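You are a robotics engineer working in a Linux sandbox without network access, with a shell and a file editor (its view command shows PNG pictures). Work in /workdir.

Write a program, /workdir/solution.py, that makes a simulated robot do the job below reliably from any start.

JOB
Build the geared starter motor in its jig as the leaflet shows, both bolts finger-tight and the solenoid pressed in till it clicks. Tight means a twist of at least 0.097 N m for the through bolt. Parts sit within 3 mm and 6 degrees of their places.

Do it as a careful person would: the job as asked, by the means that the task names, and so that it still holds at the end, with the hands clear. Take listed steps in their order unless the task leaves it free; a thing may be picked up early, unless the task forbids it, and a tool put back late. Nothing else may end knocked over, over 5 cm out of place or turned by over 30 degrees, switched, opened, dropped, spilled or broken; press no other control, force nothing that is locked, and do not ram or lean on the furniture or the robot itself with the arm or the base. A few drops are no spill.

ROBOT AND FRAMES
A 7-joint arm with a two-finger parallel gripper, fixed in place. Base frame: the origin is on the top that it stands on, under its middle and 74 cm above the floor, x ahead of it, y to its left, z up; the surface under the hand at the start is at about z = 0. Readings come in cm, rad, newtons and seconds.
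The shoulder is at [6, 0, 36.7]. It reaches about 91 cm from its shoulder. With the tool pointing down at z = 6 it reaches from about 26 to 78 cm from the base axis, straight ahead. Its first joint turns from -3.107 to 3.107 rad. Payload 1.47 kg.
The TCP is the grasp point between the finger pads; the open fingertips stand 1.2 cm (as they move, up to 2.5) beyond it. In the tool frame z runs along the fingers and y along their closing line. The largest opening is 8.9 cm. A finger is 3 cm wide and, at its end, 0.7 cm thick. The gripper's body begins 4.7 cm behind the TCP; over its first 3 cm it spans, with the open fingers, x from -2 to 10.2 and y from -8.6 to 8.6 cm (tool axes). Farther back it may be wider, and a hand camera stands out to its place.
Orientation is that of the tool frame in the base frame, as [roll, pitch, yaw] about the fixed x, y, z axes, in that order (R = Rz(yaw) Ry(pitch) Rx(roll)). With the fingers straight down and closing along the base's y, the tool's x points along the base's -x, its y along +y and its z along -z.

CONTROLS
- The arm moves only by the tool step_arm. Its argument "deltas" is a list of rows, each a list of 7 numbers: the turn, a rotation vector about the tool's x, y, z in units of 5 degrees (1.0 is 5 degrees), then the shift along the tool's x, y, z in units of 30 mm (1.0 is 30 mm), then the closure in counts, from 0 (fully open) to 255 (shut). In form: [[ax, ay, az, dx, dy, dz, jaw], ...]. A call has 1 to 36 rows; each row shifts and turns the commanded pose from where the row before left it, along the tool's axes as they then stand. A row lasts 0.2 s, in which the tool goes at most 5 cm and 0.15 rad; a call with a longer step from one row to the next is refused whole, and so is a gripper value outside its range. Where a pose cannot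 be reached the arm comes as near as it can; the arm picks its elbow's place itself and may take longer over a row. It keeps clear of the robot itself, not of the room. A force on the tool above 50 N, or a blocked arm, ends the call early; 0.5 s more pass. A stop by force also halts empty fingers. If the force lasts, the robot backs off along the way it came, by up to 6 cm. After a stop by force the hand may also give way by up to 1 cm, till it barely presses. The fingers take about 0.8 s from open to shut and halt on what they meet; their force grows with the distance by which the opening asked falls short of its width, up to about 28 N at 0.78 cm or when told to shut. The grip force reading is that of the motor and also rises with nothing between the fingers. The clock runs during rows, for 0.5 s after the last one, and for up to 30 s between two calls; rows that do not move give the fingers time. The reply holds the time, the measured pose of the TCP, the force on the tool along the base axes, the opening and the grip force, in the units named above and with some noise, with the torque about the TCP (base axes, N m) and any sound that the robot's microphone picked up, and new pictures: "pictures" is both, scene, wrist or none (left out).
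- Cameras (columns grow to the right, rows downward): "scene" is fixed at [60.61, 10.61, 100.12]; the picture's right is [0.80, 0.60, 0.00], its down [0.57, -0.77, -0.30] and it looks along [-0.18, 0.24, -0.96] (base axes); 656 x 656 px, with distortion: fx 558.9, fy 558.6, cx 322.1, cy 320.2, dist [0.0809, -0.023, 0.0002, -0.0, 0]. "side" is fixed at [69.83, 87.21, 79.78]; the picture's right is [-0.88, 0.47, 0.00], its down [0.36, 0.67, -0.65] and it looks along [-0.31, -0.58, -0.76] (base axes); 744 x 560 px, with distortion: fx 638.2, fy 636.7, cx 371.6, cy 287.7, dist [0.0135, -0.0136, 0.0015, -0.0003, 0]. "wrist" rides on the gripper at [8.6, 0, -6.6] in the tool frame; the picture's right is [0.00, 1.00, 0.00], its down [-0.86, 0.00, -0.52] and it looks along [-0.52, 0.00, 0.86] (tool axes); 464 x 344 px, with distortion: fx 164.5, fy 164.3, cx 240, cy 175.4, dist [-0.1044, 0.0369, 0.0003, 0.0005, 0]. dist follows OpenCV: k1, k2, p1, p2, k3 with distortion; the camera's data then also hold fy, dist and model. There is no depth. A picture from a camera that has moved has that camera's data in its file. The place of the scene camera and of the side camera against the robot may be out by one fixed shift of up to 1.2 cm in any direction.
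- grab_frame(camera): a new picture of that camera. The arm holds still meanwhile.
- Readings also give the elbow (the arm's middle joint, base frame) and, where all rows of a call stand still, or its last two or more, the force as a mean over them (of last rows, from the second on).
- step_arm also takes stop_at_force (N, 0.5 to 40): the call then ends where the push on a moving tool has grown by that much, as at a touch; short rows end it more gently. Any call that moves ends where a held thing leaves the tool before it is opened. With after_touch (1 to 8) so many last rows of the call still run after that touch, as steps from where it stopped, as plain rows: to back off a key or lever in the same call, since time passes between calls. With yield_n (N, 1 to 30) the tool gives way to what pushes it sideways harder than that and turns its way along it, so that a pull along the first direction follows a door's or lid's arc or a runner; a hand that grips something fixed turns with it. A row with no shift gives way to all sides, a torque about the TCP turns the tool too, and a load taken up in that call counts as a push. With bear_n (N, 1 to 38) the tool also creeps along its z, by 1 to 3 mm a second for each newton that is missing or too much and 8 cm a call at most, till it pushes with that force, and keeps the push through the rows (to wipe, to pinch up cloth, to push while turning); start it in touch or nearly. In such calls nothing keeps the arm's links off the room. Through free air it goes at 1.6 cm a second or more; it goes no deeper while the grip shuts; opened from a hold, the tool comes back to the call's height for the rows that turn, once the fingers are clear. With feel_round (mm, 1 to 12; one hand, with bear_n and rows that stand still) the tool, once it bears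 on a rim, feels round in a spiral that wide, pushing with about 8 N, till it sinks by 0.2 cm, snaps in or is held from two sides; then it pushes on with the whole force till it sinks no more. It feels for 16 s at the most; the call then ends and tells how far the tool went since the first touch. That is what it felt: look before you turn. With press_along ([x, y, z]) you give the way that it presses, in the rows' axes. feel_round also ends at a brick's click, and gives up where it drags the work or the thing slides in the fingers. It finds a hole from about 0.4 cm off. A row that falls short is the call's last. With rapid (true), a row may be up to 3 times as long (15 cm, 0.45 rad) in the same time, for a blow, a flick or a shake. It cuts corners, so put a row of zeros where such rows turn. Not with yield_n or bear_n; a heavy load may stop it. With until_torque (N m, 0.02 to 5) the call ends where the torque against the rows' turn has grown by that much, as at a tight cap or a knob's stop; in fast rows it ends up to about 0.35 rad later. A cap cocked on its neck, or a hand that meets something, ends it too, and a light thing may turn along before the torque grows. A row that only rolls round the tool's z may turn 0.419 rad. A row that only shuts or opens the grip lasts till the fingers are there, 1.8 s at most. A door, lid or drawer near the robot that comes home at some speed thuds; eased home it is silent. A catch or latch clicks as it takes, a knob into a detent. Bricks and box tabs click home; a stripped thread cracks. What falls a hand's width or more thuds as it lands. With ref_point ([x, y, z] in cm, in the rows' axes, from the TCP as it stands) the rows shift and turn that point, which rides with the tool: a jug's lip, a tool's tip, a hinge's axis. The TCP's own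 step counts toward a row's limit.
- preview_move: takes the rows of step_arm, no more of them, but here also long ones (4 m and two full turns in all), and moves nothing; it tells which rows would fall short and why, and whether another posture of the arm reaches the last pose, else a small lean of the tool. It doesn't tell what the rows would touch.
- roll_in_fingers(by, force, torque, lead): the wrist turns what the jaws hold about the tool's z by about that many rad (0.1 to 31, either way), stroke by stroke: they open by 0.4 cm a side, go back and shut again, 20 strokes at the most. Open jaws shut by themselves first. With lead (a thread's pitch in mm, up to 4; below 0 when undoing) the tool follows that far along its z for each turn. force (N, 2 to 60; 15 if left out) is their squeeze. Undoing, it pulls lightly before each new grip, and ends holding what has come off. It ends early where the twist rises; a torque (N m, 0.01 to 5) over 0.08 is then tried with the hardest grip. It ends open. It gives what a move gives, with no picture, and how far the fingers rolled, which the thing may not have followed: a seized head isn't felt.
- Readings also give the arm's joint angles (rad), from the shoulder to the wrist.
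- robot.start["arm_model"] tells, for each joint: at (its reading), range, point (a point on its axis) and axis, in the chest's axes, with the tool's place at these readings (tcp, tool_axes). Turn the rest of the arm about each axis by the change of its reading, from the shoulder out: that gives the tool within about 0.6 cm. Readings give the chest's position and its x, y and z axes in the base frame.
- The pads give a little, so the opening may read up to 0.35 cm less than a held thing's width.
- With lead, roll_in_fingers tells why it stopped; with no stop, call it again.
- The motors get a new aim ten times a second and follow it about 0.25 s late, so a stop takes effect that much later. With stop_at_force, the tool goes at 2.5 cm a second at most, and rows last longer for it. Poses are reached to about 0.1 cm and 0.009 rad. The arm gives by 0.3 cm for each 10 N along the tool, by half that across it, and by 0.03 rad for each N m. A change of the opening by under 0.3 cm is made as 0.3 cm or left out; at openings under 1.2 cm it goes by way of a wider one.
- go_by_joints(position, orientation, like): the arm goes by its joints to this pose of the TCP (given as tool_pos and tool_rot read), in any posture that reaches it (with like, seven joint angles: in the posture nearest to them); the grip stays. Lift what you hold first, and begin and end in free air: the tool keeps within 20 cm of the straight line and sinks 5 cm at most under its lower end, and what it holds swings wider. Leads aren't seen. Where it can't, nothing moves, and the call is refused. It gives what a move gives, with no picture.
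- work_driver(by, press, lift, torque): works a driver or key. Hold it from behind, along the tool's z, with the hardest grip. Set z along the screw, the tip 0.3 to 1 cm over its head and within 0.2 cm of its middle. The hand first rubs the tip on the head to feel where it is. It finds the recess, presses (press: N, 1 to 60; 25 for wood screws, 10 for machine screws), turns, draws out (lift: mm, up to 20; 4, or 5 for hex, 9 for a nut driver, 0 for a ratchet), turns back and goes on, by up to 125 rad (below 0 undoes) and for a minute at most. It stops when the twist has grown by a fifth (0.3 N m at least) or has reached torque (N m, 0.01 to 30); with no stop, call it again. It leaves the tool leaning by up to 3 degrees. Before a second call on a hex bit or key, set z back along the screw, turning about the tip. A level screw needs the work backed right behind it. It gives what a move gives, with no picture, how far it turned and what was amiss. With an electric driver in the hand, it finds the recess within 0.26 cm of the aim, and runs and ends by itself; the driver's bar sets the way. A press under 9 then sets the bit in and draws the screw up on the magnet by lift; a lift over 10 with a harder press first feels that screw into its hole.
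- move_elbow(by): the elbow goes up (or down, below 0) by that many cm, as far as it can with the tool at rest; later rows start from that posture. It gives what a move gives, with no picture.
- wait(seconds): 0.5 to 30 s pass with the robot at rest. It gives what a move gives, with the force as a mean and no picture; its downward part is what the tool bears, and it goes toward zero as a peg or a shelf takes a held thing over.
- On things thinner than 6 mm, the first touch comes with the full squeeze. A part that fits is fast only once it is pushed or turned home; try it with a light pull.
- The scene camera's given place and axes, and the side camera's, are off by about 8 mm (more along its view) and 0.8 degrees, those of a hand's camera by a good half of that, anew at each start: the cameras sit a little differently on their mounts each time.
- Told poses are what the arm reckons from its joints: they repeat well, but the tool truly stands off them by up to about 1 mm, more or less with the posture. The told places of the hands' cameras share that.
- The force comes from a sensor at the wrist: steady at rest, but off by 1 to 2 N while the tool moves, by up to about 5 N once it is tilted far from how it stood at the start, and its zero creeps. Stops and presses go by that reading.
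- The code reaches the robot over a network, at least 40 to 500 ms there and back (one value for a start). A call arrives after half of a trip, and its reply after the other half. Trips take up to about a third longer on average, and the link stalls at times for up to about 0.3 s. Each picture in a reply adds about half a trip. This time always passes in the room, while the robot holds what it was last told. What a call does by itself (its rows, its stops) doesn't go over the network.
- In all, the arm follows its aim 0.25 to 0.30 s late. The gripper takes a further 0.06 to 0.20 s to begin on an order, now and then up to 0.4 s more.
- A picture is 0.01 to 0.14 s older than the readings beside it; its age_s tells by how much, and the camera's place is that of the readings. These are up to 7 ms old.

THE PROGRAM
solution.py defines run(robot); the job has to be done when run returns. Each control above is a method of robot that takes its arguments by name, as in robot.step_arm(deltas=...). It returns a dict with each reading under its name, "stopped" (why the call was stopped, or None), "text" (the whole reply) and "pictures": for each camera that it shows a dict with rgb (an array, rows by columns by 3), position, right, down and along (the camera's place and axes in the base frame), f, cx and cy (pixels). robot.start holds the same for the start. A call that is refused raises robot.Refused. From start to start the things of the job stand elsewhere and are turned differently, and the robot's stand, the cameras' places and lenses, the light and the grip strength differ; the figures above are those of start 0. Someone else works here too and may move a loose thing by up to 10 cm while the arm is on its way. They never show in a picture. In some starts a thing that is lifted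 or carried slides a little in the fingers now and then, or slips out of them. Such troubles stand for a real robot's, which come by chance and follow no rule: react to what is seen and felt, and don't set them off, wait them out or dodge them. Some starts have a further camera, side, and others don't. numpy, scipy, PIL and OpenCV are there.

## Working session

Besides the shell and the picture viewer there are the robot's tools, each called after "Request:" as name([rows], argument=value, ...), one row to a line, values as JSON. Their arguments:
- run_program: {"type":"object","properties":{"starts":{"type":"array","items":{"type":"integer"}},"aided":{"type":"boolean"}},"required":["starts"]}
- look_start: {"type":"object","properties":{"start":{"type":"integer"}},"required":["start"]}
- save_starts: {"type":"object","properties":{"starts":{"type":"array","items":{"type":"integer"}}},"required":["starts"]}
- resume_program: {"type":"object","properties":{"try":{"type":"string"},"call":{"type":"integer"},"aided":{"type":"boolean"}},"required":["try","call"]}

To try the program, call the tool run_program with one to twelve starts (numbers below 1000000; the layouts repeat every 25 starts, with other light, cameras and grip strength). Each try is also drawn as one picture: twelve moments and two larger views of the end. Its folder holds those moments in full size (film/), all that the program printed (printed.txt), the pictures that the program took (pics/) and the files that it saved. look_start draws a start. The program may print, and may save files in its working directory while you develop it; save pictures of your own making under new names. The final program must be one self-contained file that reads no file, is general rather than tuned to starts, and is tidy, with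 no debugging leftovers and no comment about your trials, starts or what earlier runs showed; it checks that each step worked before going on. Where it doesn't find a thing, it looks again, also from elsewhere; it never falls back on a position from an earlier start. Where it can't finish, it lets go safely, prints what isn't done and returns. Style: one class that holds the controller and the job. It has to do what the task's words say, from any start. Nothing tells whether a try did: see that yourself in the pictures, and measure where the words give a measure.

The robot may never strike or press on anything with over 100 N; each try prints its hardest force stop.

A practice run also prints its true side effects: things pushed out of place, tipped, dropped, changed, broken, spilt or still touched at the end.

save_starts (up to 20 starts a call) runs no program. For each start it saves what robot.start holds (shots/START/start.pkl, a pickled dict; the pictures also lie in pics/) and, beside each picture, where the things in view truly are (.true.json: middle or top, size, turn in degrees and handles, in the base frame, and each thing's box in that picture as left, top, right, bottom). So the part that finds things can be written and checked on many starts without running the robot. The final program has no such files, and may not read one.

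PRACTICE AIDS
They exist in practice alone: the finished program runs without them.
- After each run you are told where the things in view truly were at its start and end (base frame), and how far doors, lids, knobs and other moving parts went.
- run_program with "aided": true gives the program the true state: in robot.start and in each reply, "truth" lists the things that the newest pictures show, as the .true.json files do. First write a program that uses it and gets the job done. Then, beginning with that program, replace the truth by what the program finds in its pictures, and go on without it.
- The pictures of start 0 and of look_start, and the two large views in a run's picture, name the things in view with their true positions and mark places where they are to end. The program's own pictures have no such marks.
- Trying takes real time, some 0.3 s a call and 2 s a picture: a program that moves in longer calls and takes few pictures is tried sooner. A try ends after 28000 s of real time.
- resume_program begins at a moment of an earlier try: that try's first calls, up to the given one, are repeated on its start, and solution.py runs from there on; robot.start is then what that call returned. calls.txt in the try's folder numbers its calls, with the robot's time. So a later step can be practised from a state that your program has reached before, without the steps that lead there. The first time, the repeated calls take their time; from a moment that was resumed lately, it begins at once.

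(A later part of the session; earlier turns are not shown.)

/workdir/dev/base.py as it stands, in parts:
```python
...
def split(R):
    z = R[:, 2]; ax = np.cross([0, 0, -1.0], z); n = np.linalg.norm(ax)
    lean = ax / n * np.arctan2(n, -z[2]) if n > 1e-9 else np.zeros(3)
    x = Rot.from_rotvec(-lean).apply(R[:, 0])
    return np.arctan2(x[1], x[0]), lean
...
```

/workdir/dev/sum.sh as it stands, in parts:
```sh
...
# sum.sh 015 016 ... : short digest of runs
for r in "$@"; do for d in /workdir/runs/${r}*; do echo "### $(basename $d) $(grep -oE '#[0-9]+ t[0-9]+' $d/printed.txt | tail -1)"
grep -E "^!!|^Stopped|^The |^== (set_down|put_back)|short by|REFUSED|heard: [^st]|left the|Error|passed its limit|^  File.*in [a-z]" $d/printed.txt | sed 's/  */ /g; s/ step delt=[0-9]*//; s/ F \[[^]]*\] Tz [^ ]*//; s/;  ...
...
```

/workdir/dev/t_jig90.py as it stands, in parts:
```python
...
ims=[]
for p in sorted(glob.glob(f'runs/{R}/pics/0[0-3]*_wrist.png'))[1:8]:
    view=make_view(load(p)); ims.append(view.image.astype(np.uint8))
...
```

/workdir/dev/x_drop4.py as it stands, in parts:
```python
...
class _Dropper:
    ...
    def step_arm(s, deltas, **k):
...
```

Request:
run_program(starts=[134,135,136,137,138,139,140,141,142,143,144,145])

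```text
start 134: the program ran to its end; ended at 954 s after 295 calls; force stops 0; side effects: none; picture: runs/065_start134/film.png
truly, at the start (base frame, cm): drive shaft middle [44.1, 39.3, 3.5], turned -168.0 degrees; planet gear middle [21.4, 43.3, 0.5], turned 147.0 degrees; planet gear middle [16.5, 23.1, 0.5], turned -12.0 degrees; planet gear middle [35.2, -4.7, 0.5], turned -34.0 degrees; ring gear middle [40.8, 17.7, 1.2], turned 153.0 degrees; gear shield middle [42.3, 7.3, 0.7], turned 75.0 degrees; armature middle [19.7, 51.0, 7.6], turned 90.0 degrees; field casing middle [23.5, 19.5, 4.1], turned -97.0 degrees; brush plate middle [33.1, 6.4, 0.7], turned 77.0 degrees; end cover middle [20.5, 5.9, 1.6], turned -76.0 degrees; through bolt middle [29.2, 60.5, 6.3], turned 90.0 degrees; through bolt middle [22.8, 60.5, 6.3], turned 90.0 degrees; solenoid middle [35.3, 51.0, 7.9], turned 90.0 degrees; leaflet middle [2.4, 44.8, 13.3], turned 87.0 degrees
truly, at the end (base frame, cm): drive shaft middle [25.0, 34.0, 4.5], turned -149.0 degrees; planet gear middle [25.7, 32.8, 7.5], turned 13.0 degrees; planet gear middle [23.6, 34.0, 7.5], turned -102.0 degrees; planet gear middle [25.6, 35.2, 7.5], turned 41.0 degrees; ring gear middle [25.0, 34.0, 7.2], turned -162.0 degrees; gear shield middle [25.1, 34.0, 8.8], turned 121.0 degrees; armature middle [25.0, 34.0, 11.9], turned 74.0 degrees; field casing middle [25.1, 34.1, 10.1], turned -82.0 degrees; brush plate middle [25.0, 34.0, 14.8], turned -180.0 degrees; end cover middle [25.0, 34.0, 16.1], turned -90.0 degrees; through bolt middle [25.0, 30.0, 11.3], turned 133.0 degrees; through bolt middle [25.0, 38.0, 11.3], turned 101.0 degrees; solenoid middle [30.6, 34.0, 8.5],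 turned 90.0 degrees; leaflet middle [2.4, 44.8, 13.3], turned 87.0 degrees
The starter motor is built.

start 135: the program ran to its end; ended at 1089 s after 317 calls; force stops 0; side effects: none; picture: runs/065_start135/film.png
truly, at the start (base frame, cm): drive shaft middle [34.1, 13.7, 3.5], turned -11.0 degrees; planet gear middle [60.0, -1.7, 0.5], turned -41.0 degrees; planet gear middle [41.5, -16.3, 0.5], turned -5.0 degrees; planet gear middle [57.4, 4.1, 0.5], turned -39.0 degrees; ring gear middle [34.7, -25.0, 1.2], turned -104.0 degrees; gear shield middle [50.1, -10.4, 0.7], turned -133.0 degrees; armature middle [50.0, 22.1, 7.6], turned 45.0 degrees; field casing middle [32.8, -0.7, 4.1], turned 154.0 degrees; brush plate middle [38.9, -7.4, 0.7], turned 46.0 degrees; end cover middle [18.9, -20.5, 1.6], turned -71.0 degrees; through bolt middle [63.4, 22.1, 6.3], turned 45.0 degrees; through bolt middle [58.9, 26.7, 6.3], turned 45.0 degrees; solenoid middle [61.0, 11.1, 7.9], turned 45.0 degrees
truly, at the end (base frame, cm): drive shaft middle [41.8, 6.4, 4.5], turned 45.0 degrees; planet gear middle [40.8, 7.3, 7.5], turned -84.0 degrees; planet gear middle [43.1, 6.7, 7.5], turned 15.0 degrees; planet gear middle [41.4, 5.1, 7.5], turned 5.0 degrees; ring gear middle [41.8, 6.4, 7.2], turned -14.0 degrees; gear shield middle [41.8, 6.4, 8.8], turned -118.0 degrees; armature middle [41.7, 6.4, 11.9], turned 29.0 degrees; field casing middle [41.8, 6.4, 10.1], turned 169.0 degrees; brush plate middle [41.8, 6.4, 14.8], turned 44.0 degrees; end cover middle [41.7, 6.4, 16.1], turned 44.0 degrees; through bolt middle [38.9, 3.5, 11.3], turned 93.0 degrees; through bolt middle [44.5, 9.2, 11.3], turned -3.0 degrees; solenoid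 middle [45.7, 2.4, 8.5], turned 44.0 degrees; leaflet middle [32.0, 33.0, 13.3], turned 44.0 degrees
Trying again, as the gear shield is not between the fingers.
The starter motor is built.

start 136: the program ran to its end; ended at 1032 s after 349 calls; force stops 0; side effects: none; picture: runs/065_start136/film.png
truly, at the start (base frame, cm): drive shaft middle [49.9, 20.3, 3.5], turned -122.0 degrees; planet gear middle [62.1, -19.3, 0.5], turned 99.0 degrees; planet gear middle [44.9, -17.1, 0.5], turned -37.0 degrees; planet gear middle [70.9, -37.6, 0.5], turned -63.0 degrees; ring gear middle [69.4, -13.7, 1.2], turned 26.0 degrees; gear shield middle [61.2, -32.1, 0.7], turned -158.0 degrees; armature middle [30.9, 4.0, 7.6], turned 135.0 degrees; field casing middle [58.5, 7.4, 4.1], turned -175.0 degrees; brush plate middle [77.1, -29.1, 0.7], turned 154.0 degrees; end cover middle [73.1, -2.6, 1.6], turned -143.0 degrees; through bolt middle [30.9, 17.5, 6.3], turned 135.0 degrees; through bolt middle [26.4, 12.9, 6.3], turned 135.0 degrees; solenoid middle [41.9, 15.1, 7.9], turned 135.0 degrees
truly, at the end (base frame, cm): armature middle [46.6, -4.3, 11.9], turned 135.0 degrees; field casing middle [46.7, -4.2, 10.1], turned 169.0 degrees; brush plate middle [46.7, -4.3, 14.8], turned 135.0 degrees; end cover middle [46.6, -4.3, 16.1], turned -45.0 degrees; through bolt middle [49.5, -7.1, 11.3], turned 24.0 degrees; through bolt middle [43.8, -1.4, 11.3], turned 52.0 degrees; solenoid middle [50.6, -0.3, 8.5], turned 135.0 degrees; leaflet middle [26.6, -24.1, 13.3], turned 134.0 degrees
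Trying again, as the gear shield is not between the fingers.
Trying again, as the end cover has slipped.
The starter motor is built.

start 137: the program ran to its end; ended at 1317 s after 462 calls; force stops 0; side effects: none; picture: runs/065_start137/film.png
truly, at the start (base frame, cm): drive shaft middle [15.9, -33.5, 3.5], turned 161.0 degrees; planet gear middle [38.6, -44.5, 0.5], turned 138.0 degrees; planet gear middle [20.7, -18.1, 0.5], turned 22.0 degrees; planet gear middle [19.2, -42.0, 0.5], turned 176.0 degrees; ring gear middle [26.9, -51.1, 1.2], turned -61.0 degrees; gear shield middle [40.8, -32.2, 0.7], turned 7.0 degrees; armature middle [19.7, -14.0, 7.6], turned 90.0 degrees; field casing middle [17.8, -52.9, 4.1], turned -96.0 degrees; brush plate middle [45.9, -46.3, 0.7], turned -174.0 degrees; end cover middle [33.2, -69.9, 1.6], turned -171.0 degrees; through bolt middle [29.2, -4.5, 6.3], turned 90.0 degrees; through bolt middle [22.8, -4.5, 6.3], turned 90.0 degrees; solenoid middle [35.3, -14.0, 7.9], turned 90.0 degrees
truly, at the end (base frame, cm): armature middle [25.0, -31.0, 11.9], turned 58.0 degrees; field casing middle [25.0, -31.1, 10.1], turned -92.0 degrees; brush plate middle [25.0, -31.0, 14.9], turned 162.0 degrees; end cover middle [22.1, -56.8, 2.0], turned 32.0 degrees; through bolt middle [29.2, -4.5, 6.3], turned 90.0 degrees; through bolt middle [19.8, -57.8, 5.8], turned 139.0 degrees; solenoid middle [35.3, -14.0, 7.9], turned 90.0 degrees; leaflet middle [-1.1, -39.3, 13.3], turned 97.0 degrees
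Trying again, as the through bolt 1 has slipped.
Trying again, as the through bolt 1 does not sit in its place.
Trying again, as the through bolt 1 has slipped.
Trying again, as the fingers met something beside the through bolt 1.
Trying again, as the through bolt 1 has slipped.
Stopped, as the through bolt 1 could not be put in. Not done: the through bolt 1 is not in its place; the through bolt 2 is not in its place; the solenoid is not in its place; the bolts are not tight; the solenoid is not pressed in.

start 138: the program ran to its end; ended at 1023 s after 327 calls; force stops 0; side effects: none; picture: runs/065_start138/film.png
truly, at the start (base frame, cm): drive shaft middle [58.8, 34.1, 3.5], turned 175.0 degrees; planet gear middle [47.5, 36.8, 0.5], turned 37.0 degrees; planet gear middle [80.1, 27.1, 0.5], turned -172.0 degrees; planet gear middle [57.6, 42.9, 0.5], turned -80.0 degrees; ring gear middle [82.2, 9.3, 1.2], turned -87.0 degrees; gear shield middle [49.1, 43.4, 0.7], turned 7.0 degrees; armature middle [29.0, 19.7, 7.6], turned -180.0 degrees; field casing middle [68.2, 17.9, 4.1], turned 137.0 degrees; brush plate middle [67.4, 36.4, 0.7], turned -143.0 degrees; end cover middle [79.0, 39.4, 1.6], turned -92.0 degrees; through bolt middle [19.5, 29.2, 6.3], turned -180.0 degrees; through bolt middle [19.5, 22.8, 6.3], turned -180.0 degrees; solenoid middle [29.0, 35.3, 7.9], turned -180.0 degrees; leaflet middle [39.6, -2.2, 13.3], turned -169.0 degrees
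truly, at the end (base frame, cm): drive shaft middle [46.0, 25.1, 4.5], turned -59.0 degrees; planet gear middle [46.1, 23.7, 7.5], turned -127.0 degrees; planet gear middle [44.8, 25.7, 7.5], turned -20.0 degrees; planet gear middle [47.2, 25.8, 7.5], turned -94.0 degrees; ring gear middle [46.0, 25.1, 7.2], turned -55.0 degrees; gear shield middle [46.1, 25.1, 8.8], turned -6.0 degrees; armature middle [46.1, 25.1, 11.9], turned 165.0 degrees; field casing middle [46.1, 25.1, 10.1], turned 153.0 degrees; brush plate middle [46.1, 25.1, 14.8], turned -90.0 degrees; end cover middle [46.0, 25.0, 16.1], turned -1.0 degrees; through bolt middle [50.0, 25.0, 11.3], turned 77.0 degrees; through bolt middle [42.0, 25.0, 11.3], turned 94.0 degrees; solenoid middle [46.0, 30.6, 8.5], turned -177.0 degrees; leaflet middle [39.6, -2.2, 13.3], turned -169.0 degrees
The starter motor is built.

start 139: the program ran to its end; ended at 1264 s after 373 calls; force stops 0; side effects: none; picture: runs/065_start139/film.png
truly, at the start (base frame, cm): drive shaft middle [34.5, 20.3, 3.5], turned -91.0 degrees; planet gear middle [56.7, 35.9, 0.5], turned 89.0 degrees; planet gear middle [29.9, 30.9, 0.5], turned -80.0 degrees; planet gear middle [49.5, 53.9, 0.5], turned 27.0 degrees; ring gear middle [75.3, 45.2, 1.2], turned 129.0 degrees; gear shield middle [40.7, 45.3, 0.7], turned -21.0 degrees; armature middle [24.0, 24.7, 7.6], turned -180.0 degrees; field casing middle [53.7, 43.2, 4.1], turned 157.0 degrees; brush plate middle [64.0, 48.0, 0.7], turned 37.0 degrees; end cover middle [75.7, 30.4, 1.6], turned 9.0 degrees; through bolt middle [14.5, 34.2, 6.3], turned -180.0 degrees; through bolt middle [14.5, 27.8, 6.3], turned -180.0 degrees; solenoid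 middle [24.0, 40.3, 7.9], turned -180.0 degrees; leaflet middle [51.2, 3.3, 13.3], turned 175.0 degrees
truly, at the end (base frame, cm): drive shaft middle [41.0, 30.1, 4.5], turned 180.0 degrees; planet gear middle [41.0, 28.7, 7.5], turned -135.0 degrees; planet gear middle [42.2, 30.7, 7.5], turned -50.0 degrees; planet gear middle [39.8, 30.8, 7.5], turned -17.0 degrees; ring gear middle [41.0, 30.1, 7.2], turned 129.0 degrees; gear shield middle [41.0, 30.1, 8.8], turned -36.0 degrees; armature middle [41.0, 30.1, 11.9], turned 166.0 degrees; field casing middle [41.1, 30.1, 10.1], turned 157.0 degrees; brush plate middle [41.1, 30.1, 14.8], turned 0.0 degrees; end cover middle [41.0, 30.0, 16.1], turned -1.0 degrees; through bolt middle [45.0, 30.0, 11.3], turned 69.0 degrees; through bolt middle [37.0, 30.0, 11.3], turned 38.0 degrees; solenoid middle [41.0, 35.6, 8.5], turned 179.0 degrees; leaflet middle [51.2, 3.0, 13.3], turned 176.0 degrees
Trying again, as no drive shaft was seen where the hand gets at it.
Trying again, as the drive shaft does not sit in its place.
Trying again, as the brush plate has slipped.
Trying again, as the through bolt 1 did not come up.
The starter motor is built.

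start 140: the program ran to its end; ended at 1123 s after 338 calls; force stops 0; side effects: none; picture: runs/065_start140/film.png
truly, at the start (base frame, cm): drive shaft middle [34.0, 24.2, 3.5], turned -18.0 degrees; planet gear middle [54.8, 0.5, 0.5], turned 0.0 degrees; planet gear middle [49.9, -23.7, 0.5], turned -75.0 degrees; planet gear middle [80.9, -26.0, 0.5], turned 18.0 degrees; ring gear middle [64.4, -2.2, 1.2], turned -83.0 degrees; gear shield middle [52.4, 10.1, 0.7], turned 149.0 degrees; armature middle [27.4, 0.5, 7.6], turned 135.0 degrees; field casing middle [59.0, -19.2, 4.1], turned -79.0 degrees; brush plate middle [68.8, -29.5, 0.7], turned 39.0 degrees; end cover middle [71.0, -17.7, 1.6], turned -43.0 degrees; through bolt middle [27.4, 13.9, 6.3], turned 135.0 degrees; through bolt middle [22.8, 9.4, 6.3], turned 135.0 degrees; solenoid middle [38.4, 11.5, 7.9], turned 135.0 degrees; leaflet middle [27.0, -31.3, 13.3], turned 150.0 degrees
truly, at the end (base frame, cm): field casing middle [43.2, -7.9, 10.1], turned -79.0 degrees; brush plate middle [43.1, -7.8, 14.8], turned 45.0 degrees; end cover middle [43.1, -7.8, 16.1], turned -45.0 degrees; through bolt middle [46.0, -10.6, 11.3], turned 89.0 degrees; through bolt middle [40.3, -5.0, 11.3], turned 34.0 degrees; solenoid middle [47.1, -3.8, 8.5], turned 133.0 degrees; leaflet middle [27.0, -31.3, 13.3], turned 150.0 degrees
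Trying again, as the through bolt 2 has slipped.
Trying again, as the through bolt 2 does not sit in its place.
The starter motor is built.

start 141: the program ran to its end; ended at 1124 s after 361 calls; force stops 0; side effects: none; picture: runs/065_start141/film.png
truly, at the start (base frame, cm): drive shaft middle [37.9, 15.8, 3.5], turned -153.0 degrees; planet gear middle [34.8, 37.4, 0.5], turned 23.0 degrees; planet gear middle [71.6, 8.8, 0.5], turned 113.0 degrees; planet gear middle [59.5, 44.8, 0.5], turned -8.0 degrees; ring gear middle [50.0, 43.2, 1.2], turned -132.0 degrees; gear shield middle [65.8, 45.9, 0.7], turned -94.0 degrees; armature middle [29.0, 19.7, 7.6], turned -180.0 degrees; field casing middle [60.3, 20.4, 4.1], turned 42.0 degrees; brush plate middle [57.2, 30.1, 0.7], turned 2.0 degrees; end cover middle [77.9, 34.1, 1.6], turned -52.0 degrees; through bolt middle [19.5, 29.2, 6.3], turned -180.0 degrees; through bolt middle [19.5, 22.8, 6.3], turned -180.0 degrees; solenoid middle [29.0, 35.3, 7.9], turned -180.0 degrees
truly, at the end (base frame, cm): drive shaft middle [46.0, 25.0, 4.5], turned 180.0 degrees; planet gear middle [44.9, 25.7, 7.5], turned -141.0 degrees; planet gear middle [47.2, 25.7, 7.5], turned -100.0 degrees; planet gear middle [46.1, 23.7, 7.5], turned 81.0 degrees; ring gear middle [46.1, 25.0, 7.2], turned -147.0 degrees; gear shield middle [46.1, 25.1, 8.8], turned -77.0 degrees; armature middle [46.1, 25.1, 11.9], turned 165.0 degrees; field casing middle [46.1, 25.0, 10.1], turned 56.0 degrees; brush plate middle [46.1, 25.1, 14.8], turned -91.0 degrees; end cover middle [46.0, 25.0, 16.1], turned -1.0 degrees; through bolt middle [50.0, 25.0, 11.3], turned 73.0 degrees; through bolt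 middle [42.0, 25.0, 11.3], turned 96.0 degrees; solenoid middle [46.0, 30.6, 8.5], turned -178.0 degrees; leaflet middle [39.6, -2.0, 13.3], turned -175.0 degrees
Trying again, as the planet gear 2 cannot be put in as it is held.
Trying again, as the brush plate is not between the fingers.
The starter motor is built.

start 142: the program ran to its end; ended at 985 s after 314 calls; force stops 0; side effects: none; picture: runs/065_start142/film.png
truly, at the start (base frame, cm): drive shaft middle [45.7, -26.3, 3.5], turned 128.0 degrees; planet gear middle [22.1, -39.6, 0.5], turned -95.0 degrees; planet gear middle [28.2, -40.7, 0.5], turned 65.0 degrees; planet gear middle [43.5, -62.4, 0.5], turned 149.0 degrees; ring gear middle [44.9, -34.7, 1.2], turned 167.0 degrees; gear shield middle [21.8, -64.0, 0.7], turned 112.0 degrees; armature middle [19.7, -14.0, 7.6], turned 90.0 degrees; field casing middle [31.3, -63.2, 4.1], turned 135.0 degrees; brush plate middle [23.6, -50.0, 0.7], turned 111.0 degrees; end cover middle [38.7, -45.9, 1.6], turned 4.0 degrees; through bolt middle [29.2, -4.5, 6.3], turned 90.0 degrees; through bolt middle [22.8, -4.5, 6.3], turned 90.0 degrees; solenoid middle [35.3, -14.0, 7.9], turned 90.0 degrees; leaflet middle [-1.2, -34.7, 13.3], turned 75.0 degrees
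truly, at the end (base frame, cm): drive shaft middle [25.0, -31.0, 4.5], turned -149.0 degrees; planet gear middle [25.7, -29.9, 7.5], turned 41.0 degrees; planet gear middle [25.7, -32.2, 7.5], turned -10.0 degrees; planet gear middle [23.7, -31.1, 7.5], turned -166.0 degrees; ring gear middle [25.0, -31.1, 7.2], turned 137.0 degrees; gear shield middle [25.0, -31.1, 8.8], turned 97.0 degrees; armature middle [25.0, -31.1, 11.9], turned 75.0 degrees; field casing middle [25.1, -31.1, 10.1], turned 150.0 degrees; brush plate middle [25.0, -31.1, 14.8], turned 90.0 degrees; end cover middle [25.0, -31.0, 16.1], turned 90.0 degrees; through bolt middle [25.0, -35.0, 11.3], turned -15.0 degrees; through bolt middle [25.0, -27.0, 11.3], turned 20.0 degrees; solenoid middle [30.6, -31.0, 8.5], turned 88.0 degrees; leaflet middle [-1.2, -34.7, 13.3], turned 75.0 degrees
Trying again, as the planet gear 1 has slipped.
The starter motor is built.

start 143: the program ran to its end; ended at 1143 s after 335 calls; force stops 0; side effects: none; picture: runs/065_start143/film.png
truly, at the start (base frame, cm): drive shaft middle [46.6, 10.0, 3.5], turned -60.0 degrees; planet gear middle [50.8, -21.5, 0.5], turned -142.0 degrees; planet gear middle [36.6, -1.6, 0.5], turned 9.0 degrees; planet gear middle [62.4, 10.7, 0.5], turned -148.0 degrees; ring gear middle [65.1, -0.2, 1.2], turned -144.0 degrees; gear shield middle [75.1, -6.1, 0.7], turned -82.0 degrees; armature middle [30.9, 4.0, 7.6], turned 135.0 degrees; field casing middle [62.2, -25.5, 4.1], turned -134.0 degrees; brush plate middle [75.3, -20.1, 0.7], turned -170.0 degrees; end cover middle [56.1, -14.4, 1.6], turned -148.0 degrees; through bolt middle [30.9, 17.5, 6.3], turned 135.0 degrees; through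 bolt middle [26.4, 12.9, 6.3], turned 135.0 degrees; solenoid middle [41.9, 15.1, 7.9], turned 135.0 degrees; leaflet middle [35.0, -25.9, 13.3], turned 139.0 degrees
truly, at the end (base frame, cm): drive shaft middle [46.7, -4.2, 4.5], turned 16.0 degrees; planet gear middle [45.8, -5.2, 7.5], turned 37.0 degrees; planet gear middle [48.0, -4.6, 7.5], turned 147.0 degrees; ring gear middle [46.7, -4.3, 7.2], turned -114.0 degrees; gear shield middle [46.7, -4.3, 8.8], turned -81.0 degrees; armature middle [46.7, -4.3, 11.9], turned 121.0 degrees; field casing middle [46.7, -4.3, 10.1], turned -119.0 degrees; brush plate middle [46.7, -4.3, 14.9], turned 135.0 degrees; end cover middle [46.7, -4.3, 16.1], turned -46.0 degrees; through bolt middle [49.5, -7.1, 11.3], turned 33.0 degrees; through bolt middle [43.8, -1.4, 11.3], turned 6.0 degrees; solenoid middle [50.6, -0.3, 8.5], turned 135.0 degrees; leaflet middle [35.0, -25.9, 13.3], turned 139.0 degrees
Trying again, as the planet gear 1 has slipped.
The starter motor is built.

start 144: the program ran to its end; ended at 1062 s after 313 calls; force stops 0; side effects: none; picture: runs/065_start144/film.png
truly, at the start (base frame, cm): drive shaft middle [24.2, 19.5, 3.5], turned 153.0 degrees; planet gear middle [52.3, 8.4, 0.5], turned -114.0 degrees; planet gear middle [57.4, 4.4, 0.5], turned 142.0 degrees; planet gear middle [49.1, -17.0, 0.5], turned 121.0 degrees; ring gear middle [73.2, -10.9, 1.2], turned 25.0 degrees; gear shield middle [56.3, -26.4, 0.7], turned -61.0 degrees; armature middle [30.9, 4.0, 7.6], turned 135.0 degrees; field casing middle [60.2, -8.3, 4.1], turned -19.0 degrees; brush plate middle [80.7, -18.7, 0.7], turned -161.0 degrees; end cover middle [70.9, -25.2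, 1.6], turned -131.0 degrees; through bolt middle [30.9, 17.5, 6.3], turned 135.0 degrees; through bolt middle [26.4, 12.9, 6.3], turned 135.0 degrees; solenoid middle [41.9, 15.1, 7.9], turned 135.0 degrees
truly, at the end (base frame, cm): drive shaft middle [46.7, -4.2, 4.5], turned 15.0 degrees; planet gear middle [46.4, -2.9, 7.5], turned -54.0 degrees; planet gear middle [48.0, -4.5, 7.5], turned 83.0 degrees; planet gear middle [45.8, -5.2, 7.5], turned 77.0 degrees; ring gear middle [46.7, -4.3, 7.2], turned -5.0 degrees; gear shield middle [46.7, -4.3, 8.8], turned -31.0 degrees; armature middle [46.7, -4.3, 11.9], turned 121.0 degrees; field casing middle [46.8, -4.3, 10.1], turned -19.0 degrees; brush plate middle [46.7, -4.3, 14.8], turned -135.0 degrees; end cover middle [46.7, -4.3, 16.1], turned -46.0 degrees; through bolt middle [49.5, -7.1, 11.3], turned 32.0 degrees; through bolt middle [43.8, -1.4, 11.3], turned -10.0 degrees; solenoid middle [50.6, -0.3, 8.5], turned 133.0 degrees; leaflet middle [32.2, -29.5, 13.3], turned 136.0 degrees
Trying again, as the solenoid has slipped.
The starter motor is built.

start 145: the program ran to its end; ended at 936 s after 308 calls; force stops 0; side effects: none; picture: runs/065_start145/film.png
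truly, at the start (base frame, cm): drive shaft middle [41.4, -18.2, 3.5], turned -38.0 degrees; planet gear middle [34.4, -9.1, 0.5], turned 155.0 degrees; planet gear middle [74.4, -16.7, 0.5], turned -92.0 degrees; planet gear middle [73.6, -7.2, 0.5], turned -87.0 degrees; ring gear middle [60.2, -20.1, 1.2], turned 3.0 degrees; gear shield middle [68.4, -13.8, 0.7], turned 16.0 degrees; armature middle [30.9, -3.0, 7.6], turned 135.0 degrees; field casing middle [72.2, -37.3, 4.1], turned -26.0 degrees; brush plate middle [59.4, 4.6, 0.7], turned -45.0 degrees; end cover middle [78.5, -26.4, 1.6], turned 156.0 degrees; through bolt middle [30.9, 10.4, 6.3], turned 135.0 degrees; through bolt middle [26.4, 5.9, 6.3], turned 135.0 degrees; solenoid middle [41.9, 8.0, 7.9], turned 135.0 degrees; leaflet middle [27.7, -29.2, 13.3], turned 145.0 degrees; shop rag middle [3.5, -66.9, 12.3], its own corners [[3.3, -82.8, 12.3], [19.0, -67.8, 12.4], [3.9, -51.8, 12.4], [-11.8, -66.8, 12.4]], 100% lying open
truly, at the end (base frame, cm): drive shaft middle [46.7, -11.3, 4.5], turned 15.0 degrees; planet gear middle [48.0, -11.7, 7.5], turned -25.0 degrees; planet gear middle [45.7, -12.2, 7.5], turned -117.0 degrees; planet gear middle [46.4, -10.0, 7.5], turned -161.0 degrees; ring gear middle [46.7, -11.3, 7.2], turned 34.0 degrees; gear shield middle [46.7, -11.4, 8.8], turned 16.0 degrees; armature middle [46.6, -11.4, 11.9], turned 120.0 degrees; field casing middle [46.7, -11.4, 10.1], turned -9.0 degrees; brush plate middle [46.7, -11.4, 14.8], turned -135.0 degrees; end cover middle [46.6, -11.3, 16.1], turned 135.0 degrees; through bolt middle [49.5, -14.1, 11.3], turned 27.0 degrees; through bolt middle [43.8, -8.5, 11.3], turned 52.0 degrees; solenoid middle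 [50.6, -7.4, 8.5], turned 134.0 degrees; leaflet middle [27.7, -29.2, 13.3], turned 145.0 degrees
The starter motor is built.
```

```bash
cd /workdir; ls runs/065_start137/pics | grep png | tail -48 | sed 's/_wrist.png//' | tr '\n' ' '; tail -1 runs/065_start137/calls.txt
```

```text
364 366 373_scene.png 374_side.png 377 380 383 386 390 392 394 402 404 406 411_scene.png 412_side.png 415 418 421 427 430 432 434 443 445 447 452_scene.png 453_side.png 457 459 462 465 470 473 476 478 481 483 485 491_scene.png 492_side.png 494 496 498 501 505 507 509 462 1317.0 s step_arm
```

```bash
cd /workdir && python3 - <<'EOF'
import glob,cv2,numpy as np
F=[f for f in sorted(glob.glob('runs/065_start137/pics/*_wrist.png')) if 225<=int(f.split('/')[-1][:3])<=366]
print(len(F))
ims=[]
for f in F[:48]:
    im=cv2.resize(cv2.imread(f),(232,172),interpolation=cv2.INTER_AREA); cv2.putText(im,f.split('/')[-1][:3],(4,18),0,.6,(0,0,255),2); ims.append(im)
while len(ims)%8: ims.append(ims[0]*0)
cv2.imwrite('dev/m137.png',np.vstack([np.hstack(ims[i:i+8]) for i in range(0,len(ims),8)]))
EOF
```

```text
42
```

View /workdir/dev/m137.png

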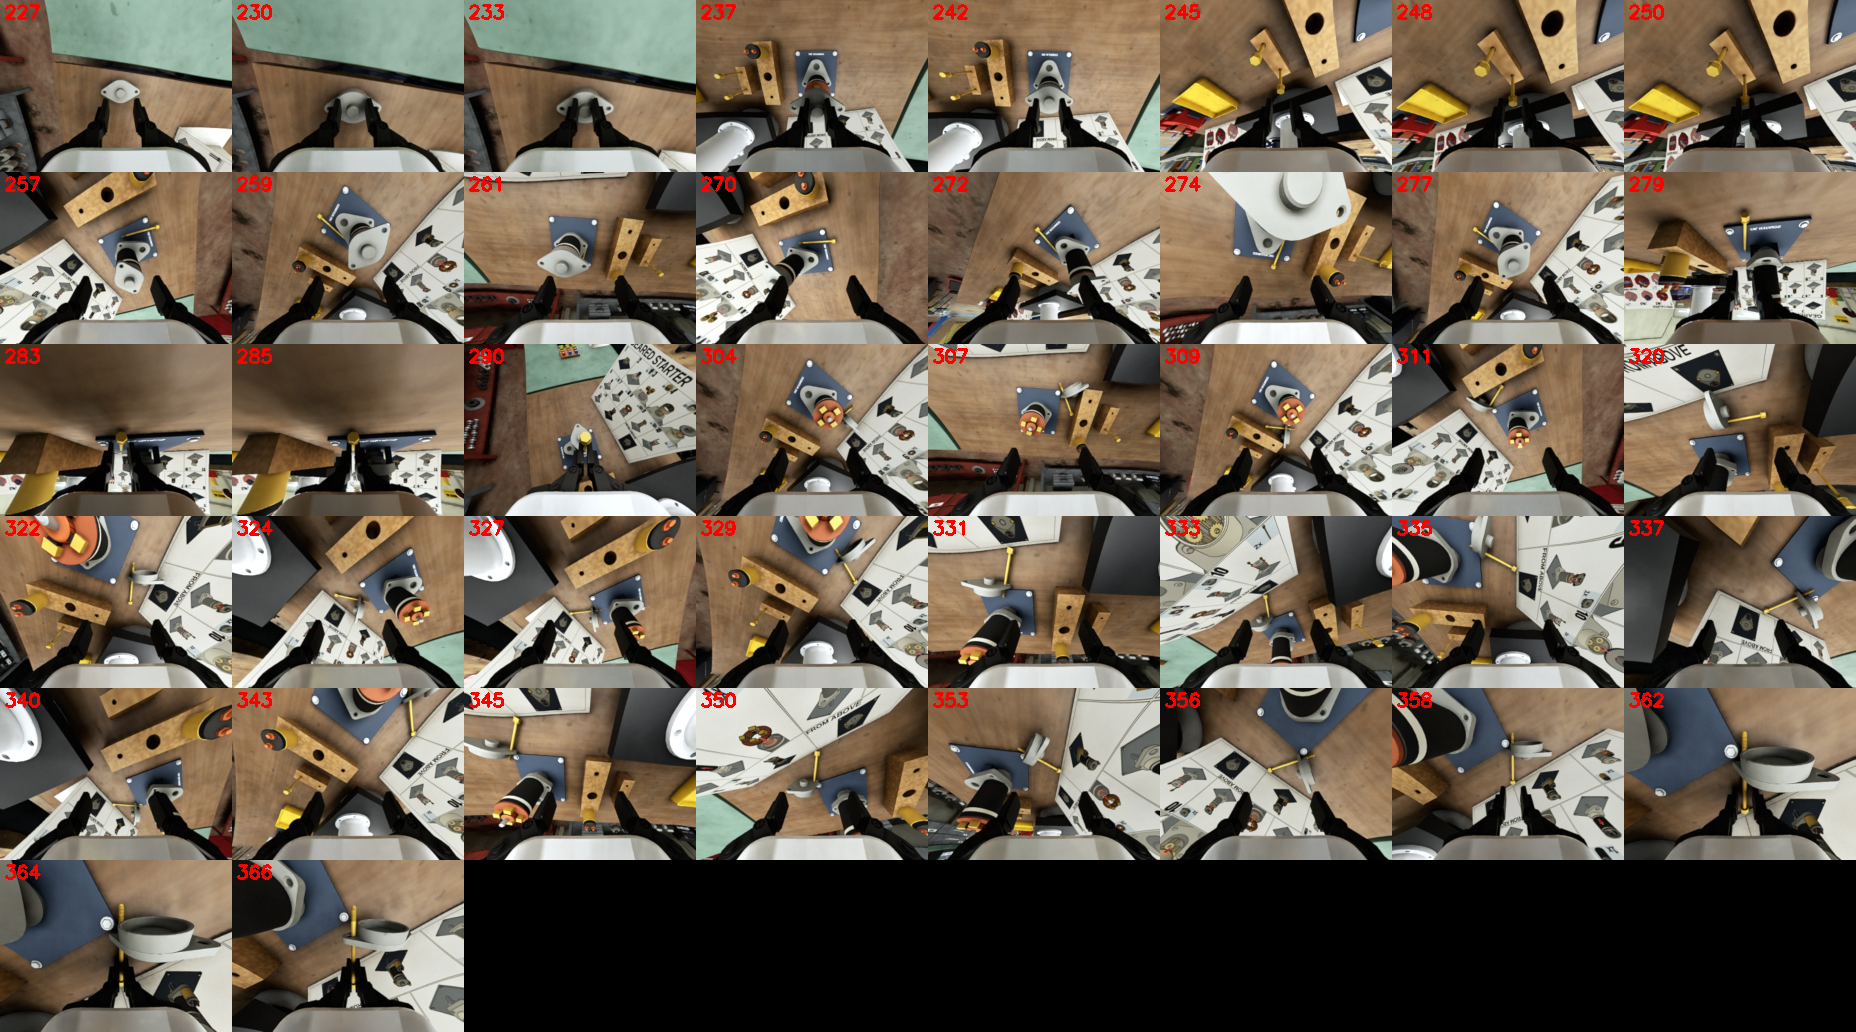

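```bash
cd /workdir && grep -n grab_frame runs/065_start137/calls.txt; cat runs/065_start137/pics/290_wrist.json | tr -d ' \n' | cut -c1-400; echo; cat runs/065_start137/pics/304_wrist.json | tr -d ' \n' | cut -c1-400; echo; sed -n 245,290p runs/065_start137/calls.txt | awk '{printf "%s:%s%s ",$1,$2,($4=="step_arm"?"":$4)}'; python3 -c "
import cv2,numpy as np
cv2.imwrite('dev/m137b.png',np.hstack([cv2.resize(cv2.imread(f'runs/065_start137/pics/{n}_wrist.png')[110:290,150:330],None,fx=3,fy=3,interpolation=cv2.INTER_CUBIC) for n in (285,290)]))"
```

```text
2:2 3.0 s grab_frame
6:6 10.6 s grab_frame
7:7 11.1 s grab_frame
8:8 11.6 s grab_frame
224:224 523.4 s grab_frame
225:225 526.4 s grab_frame
270:270 675.1 s grab_frame
271:271 678.0 s grab_frame
300:300 798.0 s grab_frame
301:301 800.4 s grab_frame
325:325 868.4 s grab_frame
326:326 871.1 s grab_frame
361:361 975.9 s grab_frame
362:362 978.8 s grab_frame
400:400 1110.1 s grab_frame
401:401 1113.0 s grab_frame
438:438 1225.5 s grab_frame
439:439 1228.3 s grab_frame
{"position":[25.77,-24.67,39.71],"right":[-0.9603,0.279,0.0017],"down":[0.2624,0.9049,-0.3351],"along":[-0.095,-0.3213,-0.9422],"f":164.5,"cx":240.0,"cy":175.4,"fy":164.3,"dist":[-0.1044,0.0369,0.0003,0.0005,0],"model":"radial","age_s":0.103}

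{"position":[30.1,-34.05,29.9],"right":[-0.8203,-0.572,0.0008],"down":[-0.4895,0.7028,0.5162],"along":[-0.2958,0.423,-0.8565],"f":164.5,"cx":240.0,"cy":175.4,"fy":164.3,"dist":[-0.1044,0.0369,0.0003,0.0005,0],"model":"radial","age_s":0.125}

245:597.4 246:601.1 247:602.0 248:603.3 249:611.2 250:612.9 251:613.8 252:614.7 253:615.8 254:616.7 255:618.2 256:620.5 257:622.8 258:627.4 259:629.3move_elbow 260:630.2 261:631.6 262:636.7 263:637.6 264:642.8 265:643.7 266:649.0 267:649.9 268:673.8 269:674.9move_elbow 270:675.1grab_frame 271:678.0grab_frame 272:682.9 273:684.1move_elbow 274:686.8 275:687.7 276:692.8 277:693.8 278:698.8 279:699.7 280:711.2 281:712.1 282:717.0 283:717.9 284:723.0 285:723.9 286:735.8 287:736.7 288:741.5 289:742.5 290:747.2 
```

View /workdir/dev/m137b.png

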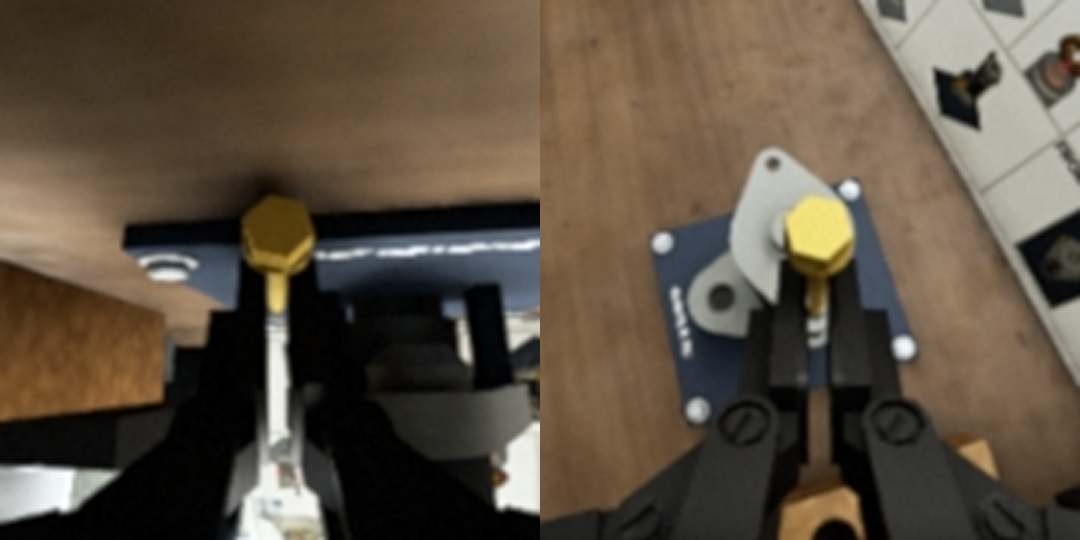

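```bash
cd /workdir && cat > solution.py <<'EOF'
import numpy as np
from scipy.spatial.transform import Rotation
def show(tag, r):
    print(tag, r['t'], r['tool_pos'], 'F', r['wrist_force'], 'w', r['grip_width'], r['stopped'], r.get('heard'), [(t['name'][-5:], t['centre'], t['tilt']) for t in r.get('truth') or [] if t['name'] in ('through bolt', 'end cover') and t['centre'][1] < -8])
def run(robot):
    r = robot.step_arm(deltas=[[0] * 6 + [255]], pictures='both'); show('start', r)
    jaw = int((8.88 - 2.0) / 0.03497)
    r = robot.step_arm(deltas=[[0] * 6 + [jaw]] * 2, pictures='both'); show('open', r)
    r = robot.step_arm(deltas=[[0] * 6 + [jaw]] * 8, pictures='both'); show('wait', r)
    up = Rotation.from_euler('xyz', r['tool_rot']).as_matrix()[2] / 3
    for i in range(4):
        r = robot.step_arm(deltas=[[0, 0, 0, *up, jaw]] * 2, pictures='both'); show('up', r)
EOF
```

```text
(no output)
```

Request:
resume_program(try="065_start137", call=253, aided=true)

```text
start 137: the program ran to its end; ended at 626 s after 7 calls; force stops 0; side effects: none; picture: runs/066_start137/film.png
truly, at the start (base frame, cm): drive shaft middle [15.9, -33.5, 3.5], turned 161.0 degrees; planet gear middle [38.6, -44.5, 0.5], turned 138.0 degrees; planet gear middle [20.7, -18.1, 0.5], turned 22.0 degrees; planet gear middle [19.2, -42.0, 0.5], turned 176.0 degrees; ring gear middle [26.9, -51.1, 1.2], turned -61.0 degrees; gear shield middle [40.8, -32.2, 0.7], turned 7.0 degrees; armature middle [19.7, -14.0, 7.6], turned 90.0 degrees; field casing middle [17.8, -52.9, 4.1], turned -96.0 degrees; brush plate middle [45.9, -46.3, 0.7], turned -174.0 degrees; end cover middle [33.2, -69.9, 1.6], turned -171.0 degrees; through bolt middle [29.2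, -4.5, 6.3], turned 90.0 degrees; through bolt middle [22.8, -4.5, 6.3], turned 90.0 degrees; solenoid middle [35.3, -14.0, 7.9], turned 90.0 degrees
truly, at the end (base frame, cm): drive shaft middle [25.0, -31.0, 4.5], turned -153.0 degrees; planet gear middle [25.7, -29.8, 7.5], turned 94.0 degrees; planet gear middle [23.7, -30.9, 7.5], turned -137.0 degrees; planet gear middle [25.6, -32.1, 7.5], turned -180.0 degrees; ring gear middle [25.0, -30.9, 7.2], turned -92.0 degrees; gear shield middle [25.1, -30.9, 8.8], turned -8.0 degrees; armature middle [25.1, -30.9, 11.9], turned 72.0 degrees; field casing middle [25.0, -30.9, 10.1], turned -82.0 degrees; brush plate middle [25.0, -30.9, 14.9], turned -173.0 degrees; end cover middle [25.1, -30.9, 16.1], turned -90.0 degrees; through bolt middle [29.2, -4.5, 6.3], turned 90.0 degrees; through bolt middle [25.2, -26.5, 11.9], turned -4.0 degrees; solenoid middle [35.3, -14.0, 7.9], turned 90.0 degrees; leaflet middle [-0.8, -39.3, 13.3], turned 97.0 degrees
start 616.6 [25.79, -24.36, 18.84] F [0.2, 0.4, 0.8] w 0.58 None None [('cover', [25.0, -31.0, 16.1], 0), (' bolt', [25.0, -27.0, 15.0], 0)]
open 618.4 [25.8, -24.36, 18.84] F [0.1, 0.5, 1.1] w 2.08 None None [('cover', [25.1, -30.9, 16.1], 0), (' bolt', [25.2, -26.5, 11.9], 6)]
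wait 620.9 [25.8, -24.36, 18.84] F [0.1, 0.4, 1.2] w 2.08 None None [('cover', [25.1, -30.9, 16.1], 0), (' bolt', [25.2, -26.5, 11.9], 6)]
up 622.2 [25.75, -24.37, 20.77] F [0.4, 0.0, 1.1] w 2.08 None None [('cover', [25.1, -30.9, 16.1], 0), (' bolt', [25.2, -26.5, 11.9], 6)]
up 623.5 [25.78, -24.33, 22.88] F [-0.1, 0.0, 0.9] w 2.08 None None [('cover', [25.1, -30.9, 16.1], 0), (' bolt', [25.2, -26.5, 11.9], 6)]
up 624.9 [25.75, -24.31, 24.87] F [0.2, -0.2, 0.9] w 2.08 None None [('cover', [25.1, -30.9, 16.1], 0), (' bolt', [25.2, -26.5, 11.9], 6)]
up 626.2 [25.77, -24.34, 26.86] F [0.0, -0.4, 1.4] w 2.08 None None [('cover', [25.1, -30.9, 16.1], 0), (' bolt', [25.2, -26.5, 11.9], 6)]
```

Request:
resume_program(try="065_start137", call=255, aided=true)

```text
start 137: the program ran to its end; ended at 629 s after 7 calls; force stops 0; side effects: none; picture: runs/067_start137/film.png
truly, at the start (base frame, cm): drive shaft middle [15.9, -33.5, 3.5], turned 161.0 degrees; planet gear middle [38.6, -44.5, 0.5], turned 138.0 degrees; planet gear middle [20.7, -18.1, 0.5], turned 22.0 degrees; planet gear middle [19.2, -42.0, 0.5], turned 176.0 degrees; ring gear middle [26.9, -51.1, 1.2], turned -61.0 degrees; gear shield middle [40.8, -32.2, 0.7], turned 7.0 degrees; armature middle [19.7, -14.0, 7.6], turned 90.0 degrees; field casing middle [17.8, -52.9, 4.1], turned -96.0 degrees; brush plate middle [45.9, -46.3, 0.7], turned -174.0 degrees; end cover middle [33.2, -69.9, 1.6], turned -171.0 degrees; through bolt middle [29.2, -4.5, 6.3], turned 90.0 degrees; through bolt middle [22.8, -4.5, 6.3], turned 90.0 degrees; solenoid middle [35.3, -14.0, 7.9], turned 90.0 degrees
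truly, at the end (base frame, cm): armature middle [25.0, -31.0, 11.9], turned 58.0 degrees; field casing middle [25.0, -31.1, 10.1], turned -92.0 degrees; brush plate middle [25.0, -31.0, 14.9], turned 162.0 degrees; end cover middle [36.7, -24.7, 3.1], turned -89.0 degrees; through bolt middle [29.2, -4.5, 6.3], turned 90.0 degrees; through bolt middle [36.0, -21.9, 1.0], turned 87.0 degrees; solenoid middle [35.3, -14.0, 7.9], turned 90.0 degrees; leaflet middle [-0.8, -39.3, 13.3], turned 97.0 degrees
start 619.5 [25.84, -24.37, 18.84] F [0.5, 0.1, 0.8] w 0.0 None None [('cover', [40.1, -34.6, 3.1], 90), (' bolt', [41.9, -32.4, 1.0], 89)]
open 621.2 [25.84, -24.37, 18.84] F [0.6, 0.1, 0.7] w 2.08 None None [('cover', [38.0, -29.1, 3.1], 90), (' bolt', [40.4, -27.7, 1.1], 91)]
wait 623.7 [25.84, -24.37, 18.84] F [0.6, 0.1, 0.9] w 2.08 None None [('cover', [36.8, -25.0, 3.1], 89), (' bolt', [36.9, -22.2, 1.0], 90)]
up 625.0 [25.75, -24.3, 20.8] F [0.2, 0.4, 1.2] w 2.08 None None [('cover', [36.5, -25.0, 3.1], 90), (' bolt', [36.4, -22.3, 1.0], 91)]
up 626.3 [25.78, -24.3, 22.86] F [0.1, 0.0, 1.4] w 2.08 None None [('cover', [36.4, -25.0, 3.1], 91), (' bolt', [36.2, -22.2, 1.0], 92)]
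up 627.7 [25.77, -24.3, 24.8] F [0.6, -0.1, 0.9] w 2.08 None None [('cover', [36.9, -24.9, 3.1], 91), (' bolt', [36.2, -22.1, 1.0], 92)]
up 629.0 [25.76, -24.26, 26.86] F [0.4, -0.1, 0.8] w 2.08 None None [('cover', [36.4, -24.7, 3.1], 92), (' bolt', [35.7, -21.9, 1.0], 92)]
```

```bash
cd /workdir && grep -l "== put_back through" runs/*/printed.txt; grep -c "" /dev/null; grep -E "^!! GRASP.* w (0.6|1.15) " runs/0[2-6]*/printed.txt | awk -F: '{print $1}' | uniq | tr '\n' ' ' | sed 's#runs/##g; s#/printed.txt##g'; python3 - <<'EOF'
import cv2,numpy as np,glob
F=sorted(glob.glob('runs/065_start134/pics/*_wrist.png')); print([f.split('/')[-1][:3] for f in F][-32:])
EOF
```

```text
runs/022_start22/printed.txt
runs/024_start31/printed.txt
runs/026_start45/printed.txt
runs/027_start45/printed.txt
0
021_start4 022_start20 022_start22 024_start31 024_start37 025_start45 039_start82 040_start4 ['199', '202', '204', '208', '213', '216', '219', '221', '224', '236', '238', '241', '243', '246', '248', '251', '263', '266', '269', '271', '273', '283', '293', '300', '307', '313', '316', '318', '321', '327', '329', '342']
```

```bash
cd /workdir && cp dev/solution_065.py solution.py; python3 - <<'EOF'
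import cv2,numpy as np,glob
cv2.imwrite('dev/rack.png',np.hstack([cv2.resize(cv2.imread(f'runs/065_start134/pics/{n}_wrist.png')[20:300,90:390],None,fx=2,fy=2,interpolation=cv2.INTER_CUBIC) for n in (241,243)]))
EOF
grep -E "^!! GRASP.* w (0.6|1.15) " runs/0[2-6]*/printed.txt | sed 's#runs/##; s#/printed.txt##' | uniq | head -20; grep -A12 "== put_back through" runs/022_start22/printed.txt | cut -c1-170 | head -16
```

```text
021_start4:!! GRASP 318  lean -31 w 0.6 in True 56
021_start4:!! GRASP 321  lean -31 w 0.6 in True 56
022_start20:!! GRASP 375  lean 49 w 0.6 in True -39
022_start20:!! GRASP 378  lean 49 w 0.6 in True -39
022_start22:!! GRASP 298  lean -36 w 0.6 in True 51
022_start22:!! GRASP 300  lean -36 w 0.6 in True 51
022_start22:!! GRASP 362  lean -28 w 0.6 in True 62
022_start22:!! GRASP 366  lean -28 w 0.6 in True 62
024_start31:!! GRASP 342  lean 3 w 0.6 in True -34
024_start31:!! GRASP 345  lean 3 w 0.6 in True -34
024_start37:!! GRASP 326  lean -34 w 0.6 in True 56
024_start37:!! GRASP 328  lean -34 w 0.6 in True 56
024_start37:!! GRASP 398  lean -33 w 0.6 in True 62
024_start37:!! GRASP 401  lean -33 w 0.6 in True 62
024_start37:!! GRASP 411  lean -35 w 0.6 in True 62
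024_start37:!! GRASP 414  lean -35 w 0.6 in True 62
024_start37:!! GRASP 424  lean -34 w 0.6 in True 62
024_start37:!! GRASP 427  lean -34 w 0.6 in True 62
024_start37:!! GRASP 437  lean -38 w 0.6 in True 56
024_start37:!! GRASP 440  lean -38 w 0.6 in True 56
== put_back through bolt 1 after call 333
  #334 t782.7 step delt=2 p [43.95, -1.72, 26.67] F [0.0, -0.3, -0.3] Tz 0.0 w 1.2 28.0 e 66 stops so far: 1, the hardest at 50 N
  #335 t790.4 step delt=36 stop=8 p [44.03, -1.52, 20.1] F [0.0, 0.2, 0.5] Tz 0.0 w 1.2 28.1 e 66 stops so far: 1, the hardest at 50 N stopped in row 35
    GAP 0.41 off [0.03 0.16]
  #336 t791.7 step delt=2 p [44.06, -1.61, 20.09] F [-0.2, -0.2, 0.1] Tz 0.01 w 2.0 0.1 e 66 stops so far: 1, the hardest at 50 N
  #337 t793.2 step delt=4 p [44.01, -1.58, 22.9] F [0.0, -0.2, 0.2] Tz 0.01 w 2.0 0.1 e 66 stops so far: 1, the hardest at 50 N
  #338 t794.3 step delt=2 p [43.99, -1.6, 23.89] F [0.0, -0.2, 0.1] Tz 0.0 w 2.0 0.1 e 66 stops so far: 1, the hardest at 50 N
== search through bolt 1 after call 338
  #339 t799.8 step delt=17 p [44.16, -1.45, 21.95] F [0.0, -0.2, 0.2] Tz 0.01 w 8.88 0.1 e 66 stops so far: 1, the hardest at 50 N
  #340 t800.7 step delt=1 pict=wrist p [44.15, -1.44, 21.97] F [0.1, -0.1, 0.3] Tz 0.01 w 8.88 0.1 e 66 stops so far: 1, the hardest at 50 N
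  #341 t805.9 step delt=19 p [44.15, -1.46, 21.92] F [0.0, -0.2, 0.3] Tz 0.01 w 8.88 0.0 e 66 stops so far: 1, the hardest at 50 N
  #342 t806.8 step delt=1 pict=wrist p [44.14, -1.46, 21.92] F [-0.1, -0.2, 0.4] Tz 0.01 w 8.88 0.0 e 66 stops so far: 1, the hardest at 50 N
  #343 t812.2 step delt=19 p [44.16, -1.45, 21.91] F [0.0, -0.2, 0.4] Tz 0.01 w 8.88 0.0 e 66 stops so far: 1, the hardest at 50 N
```

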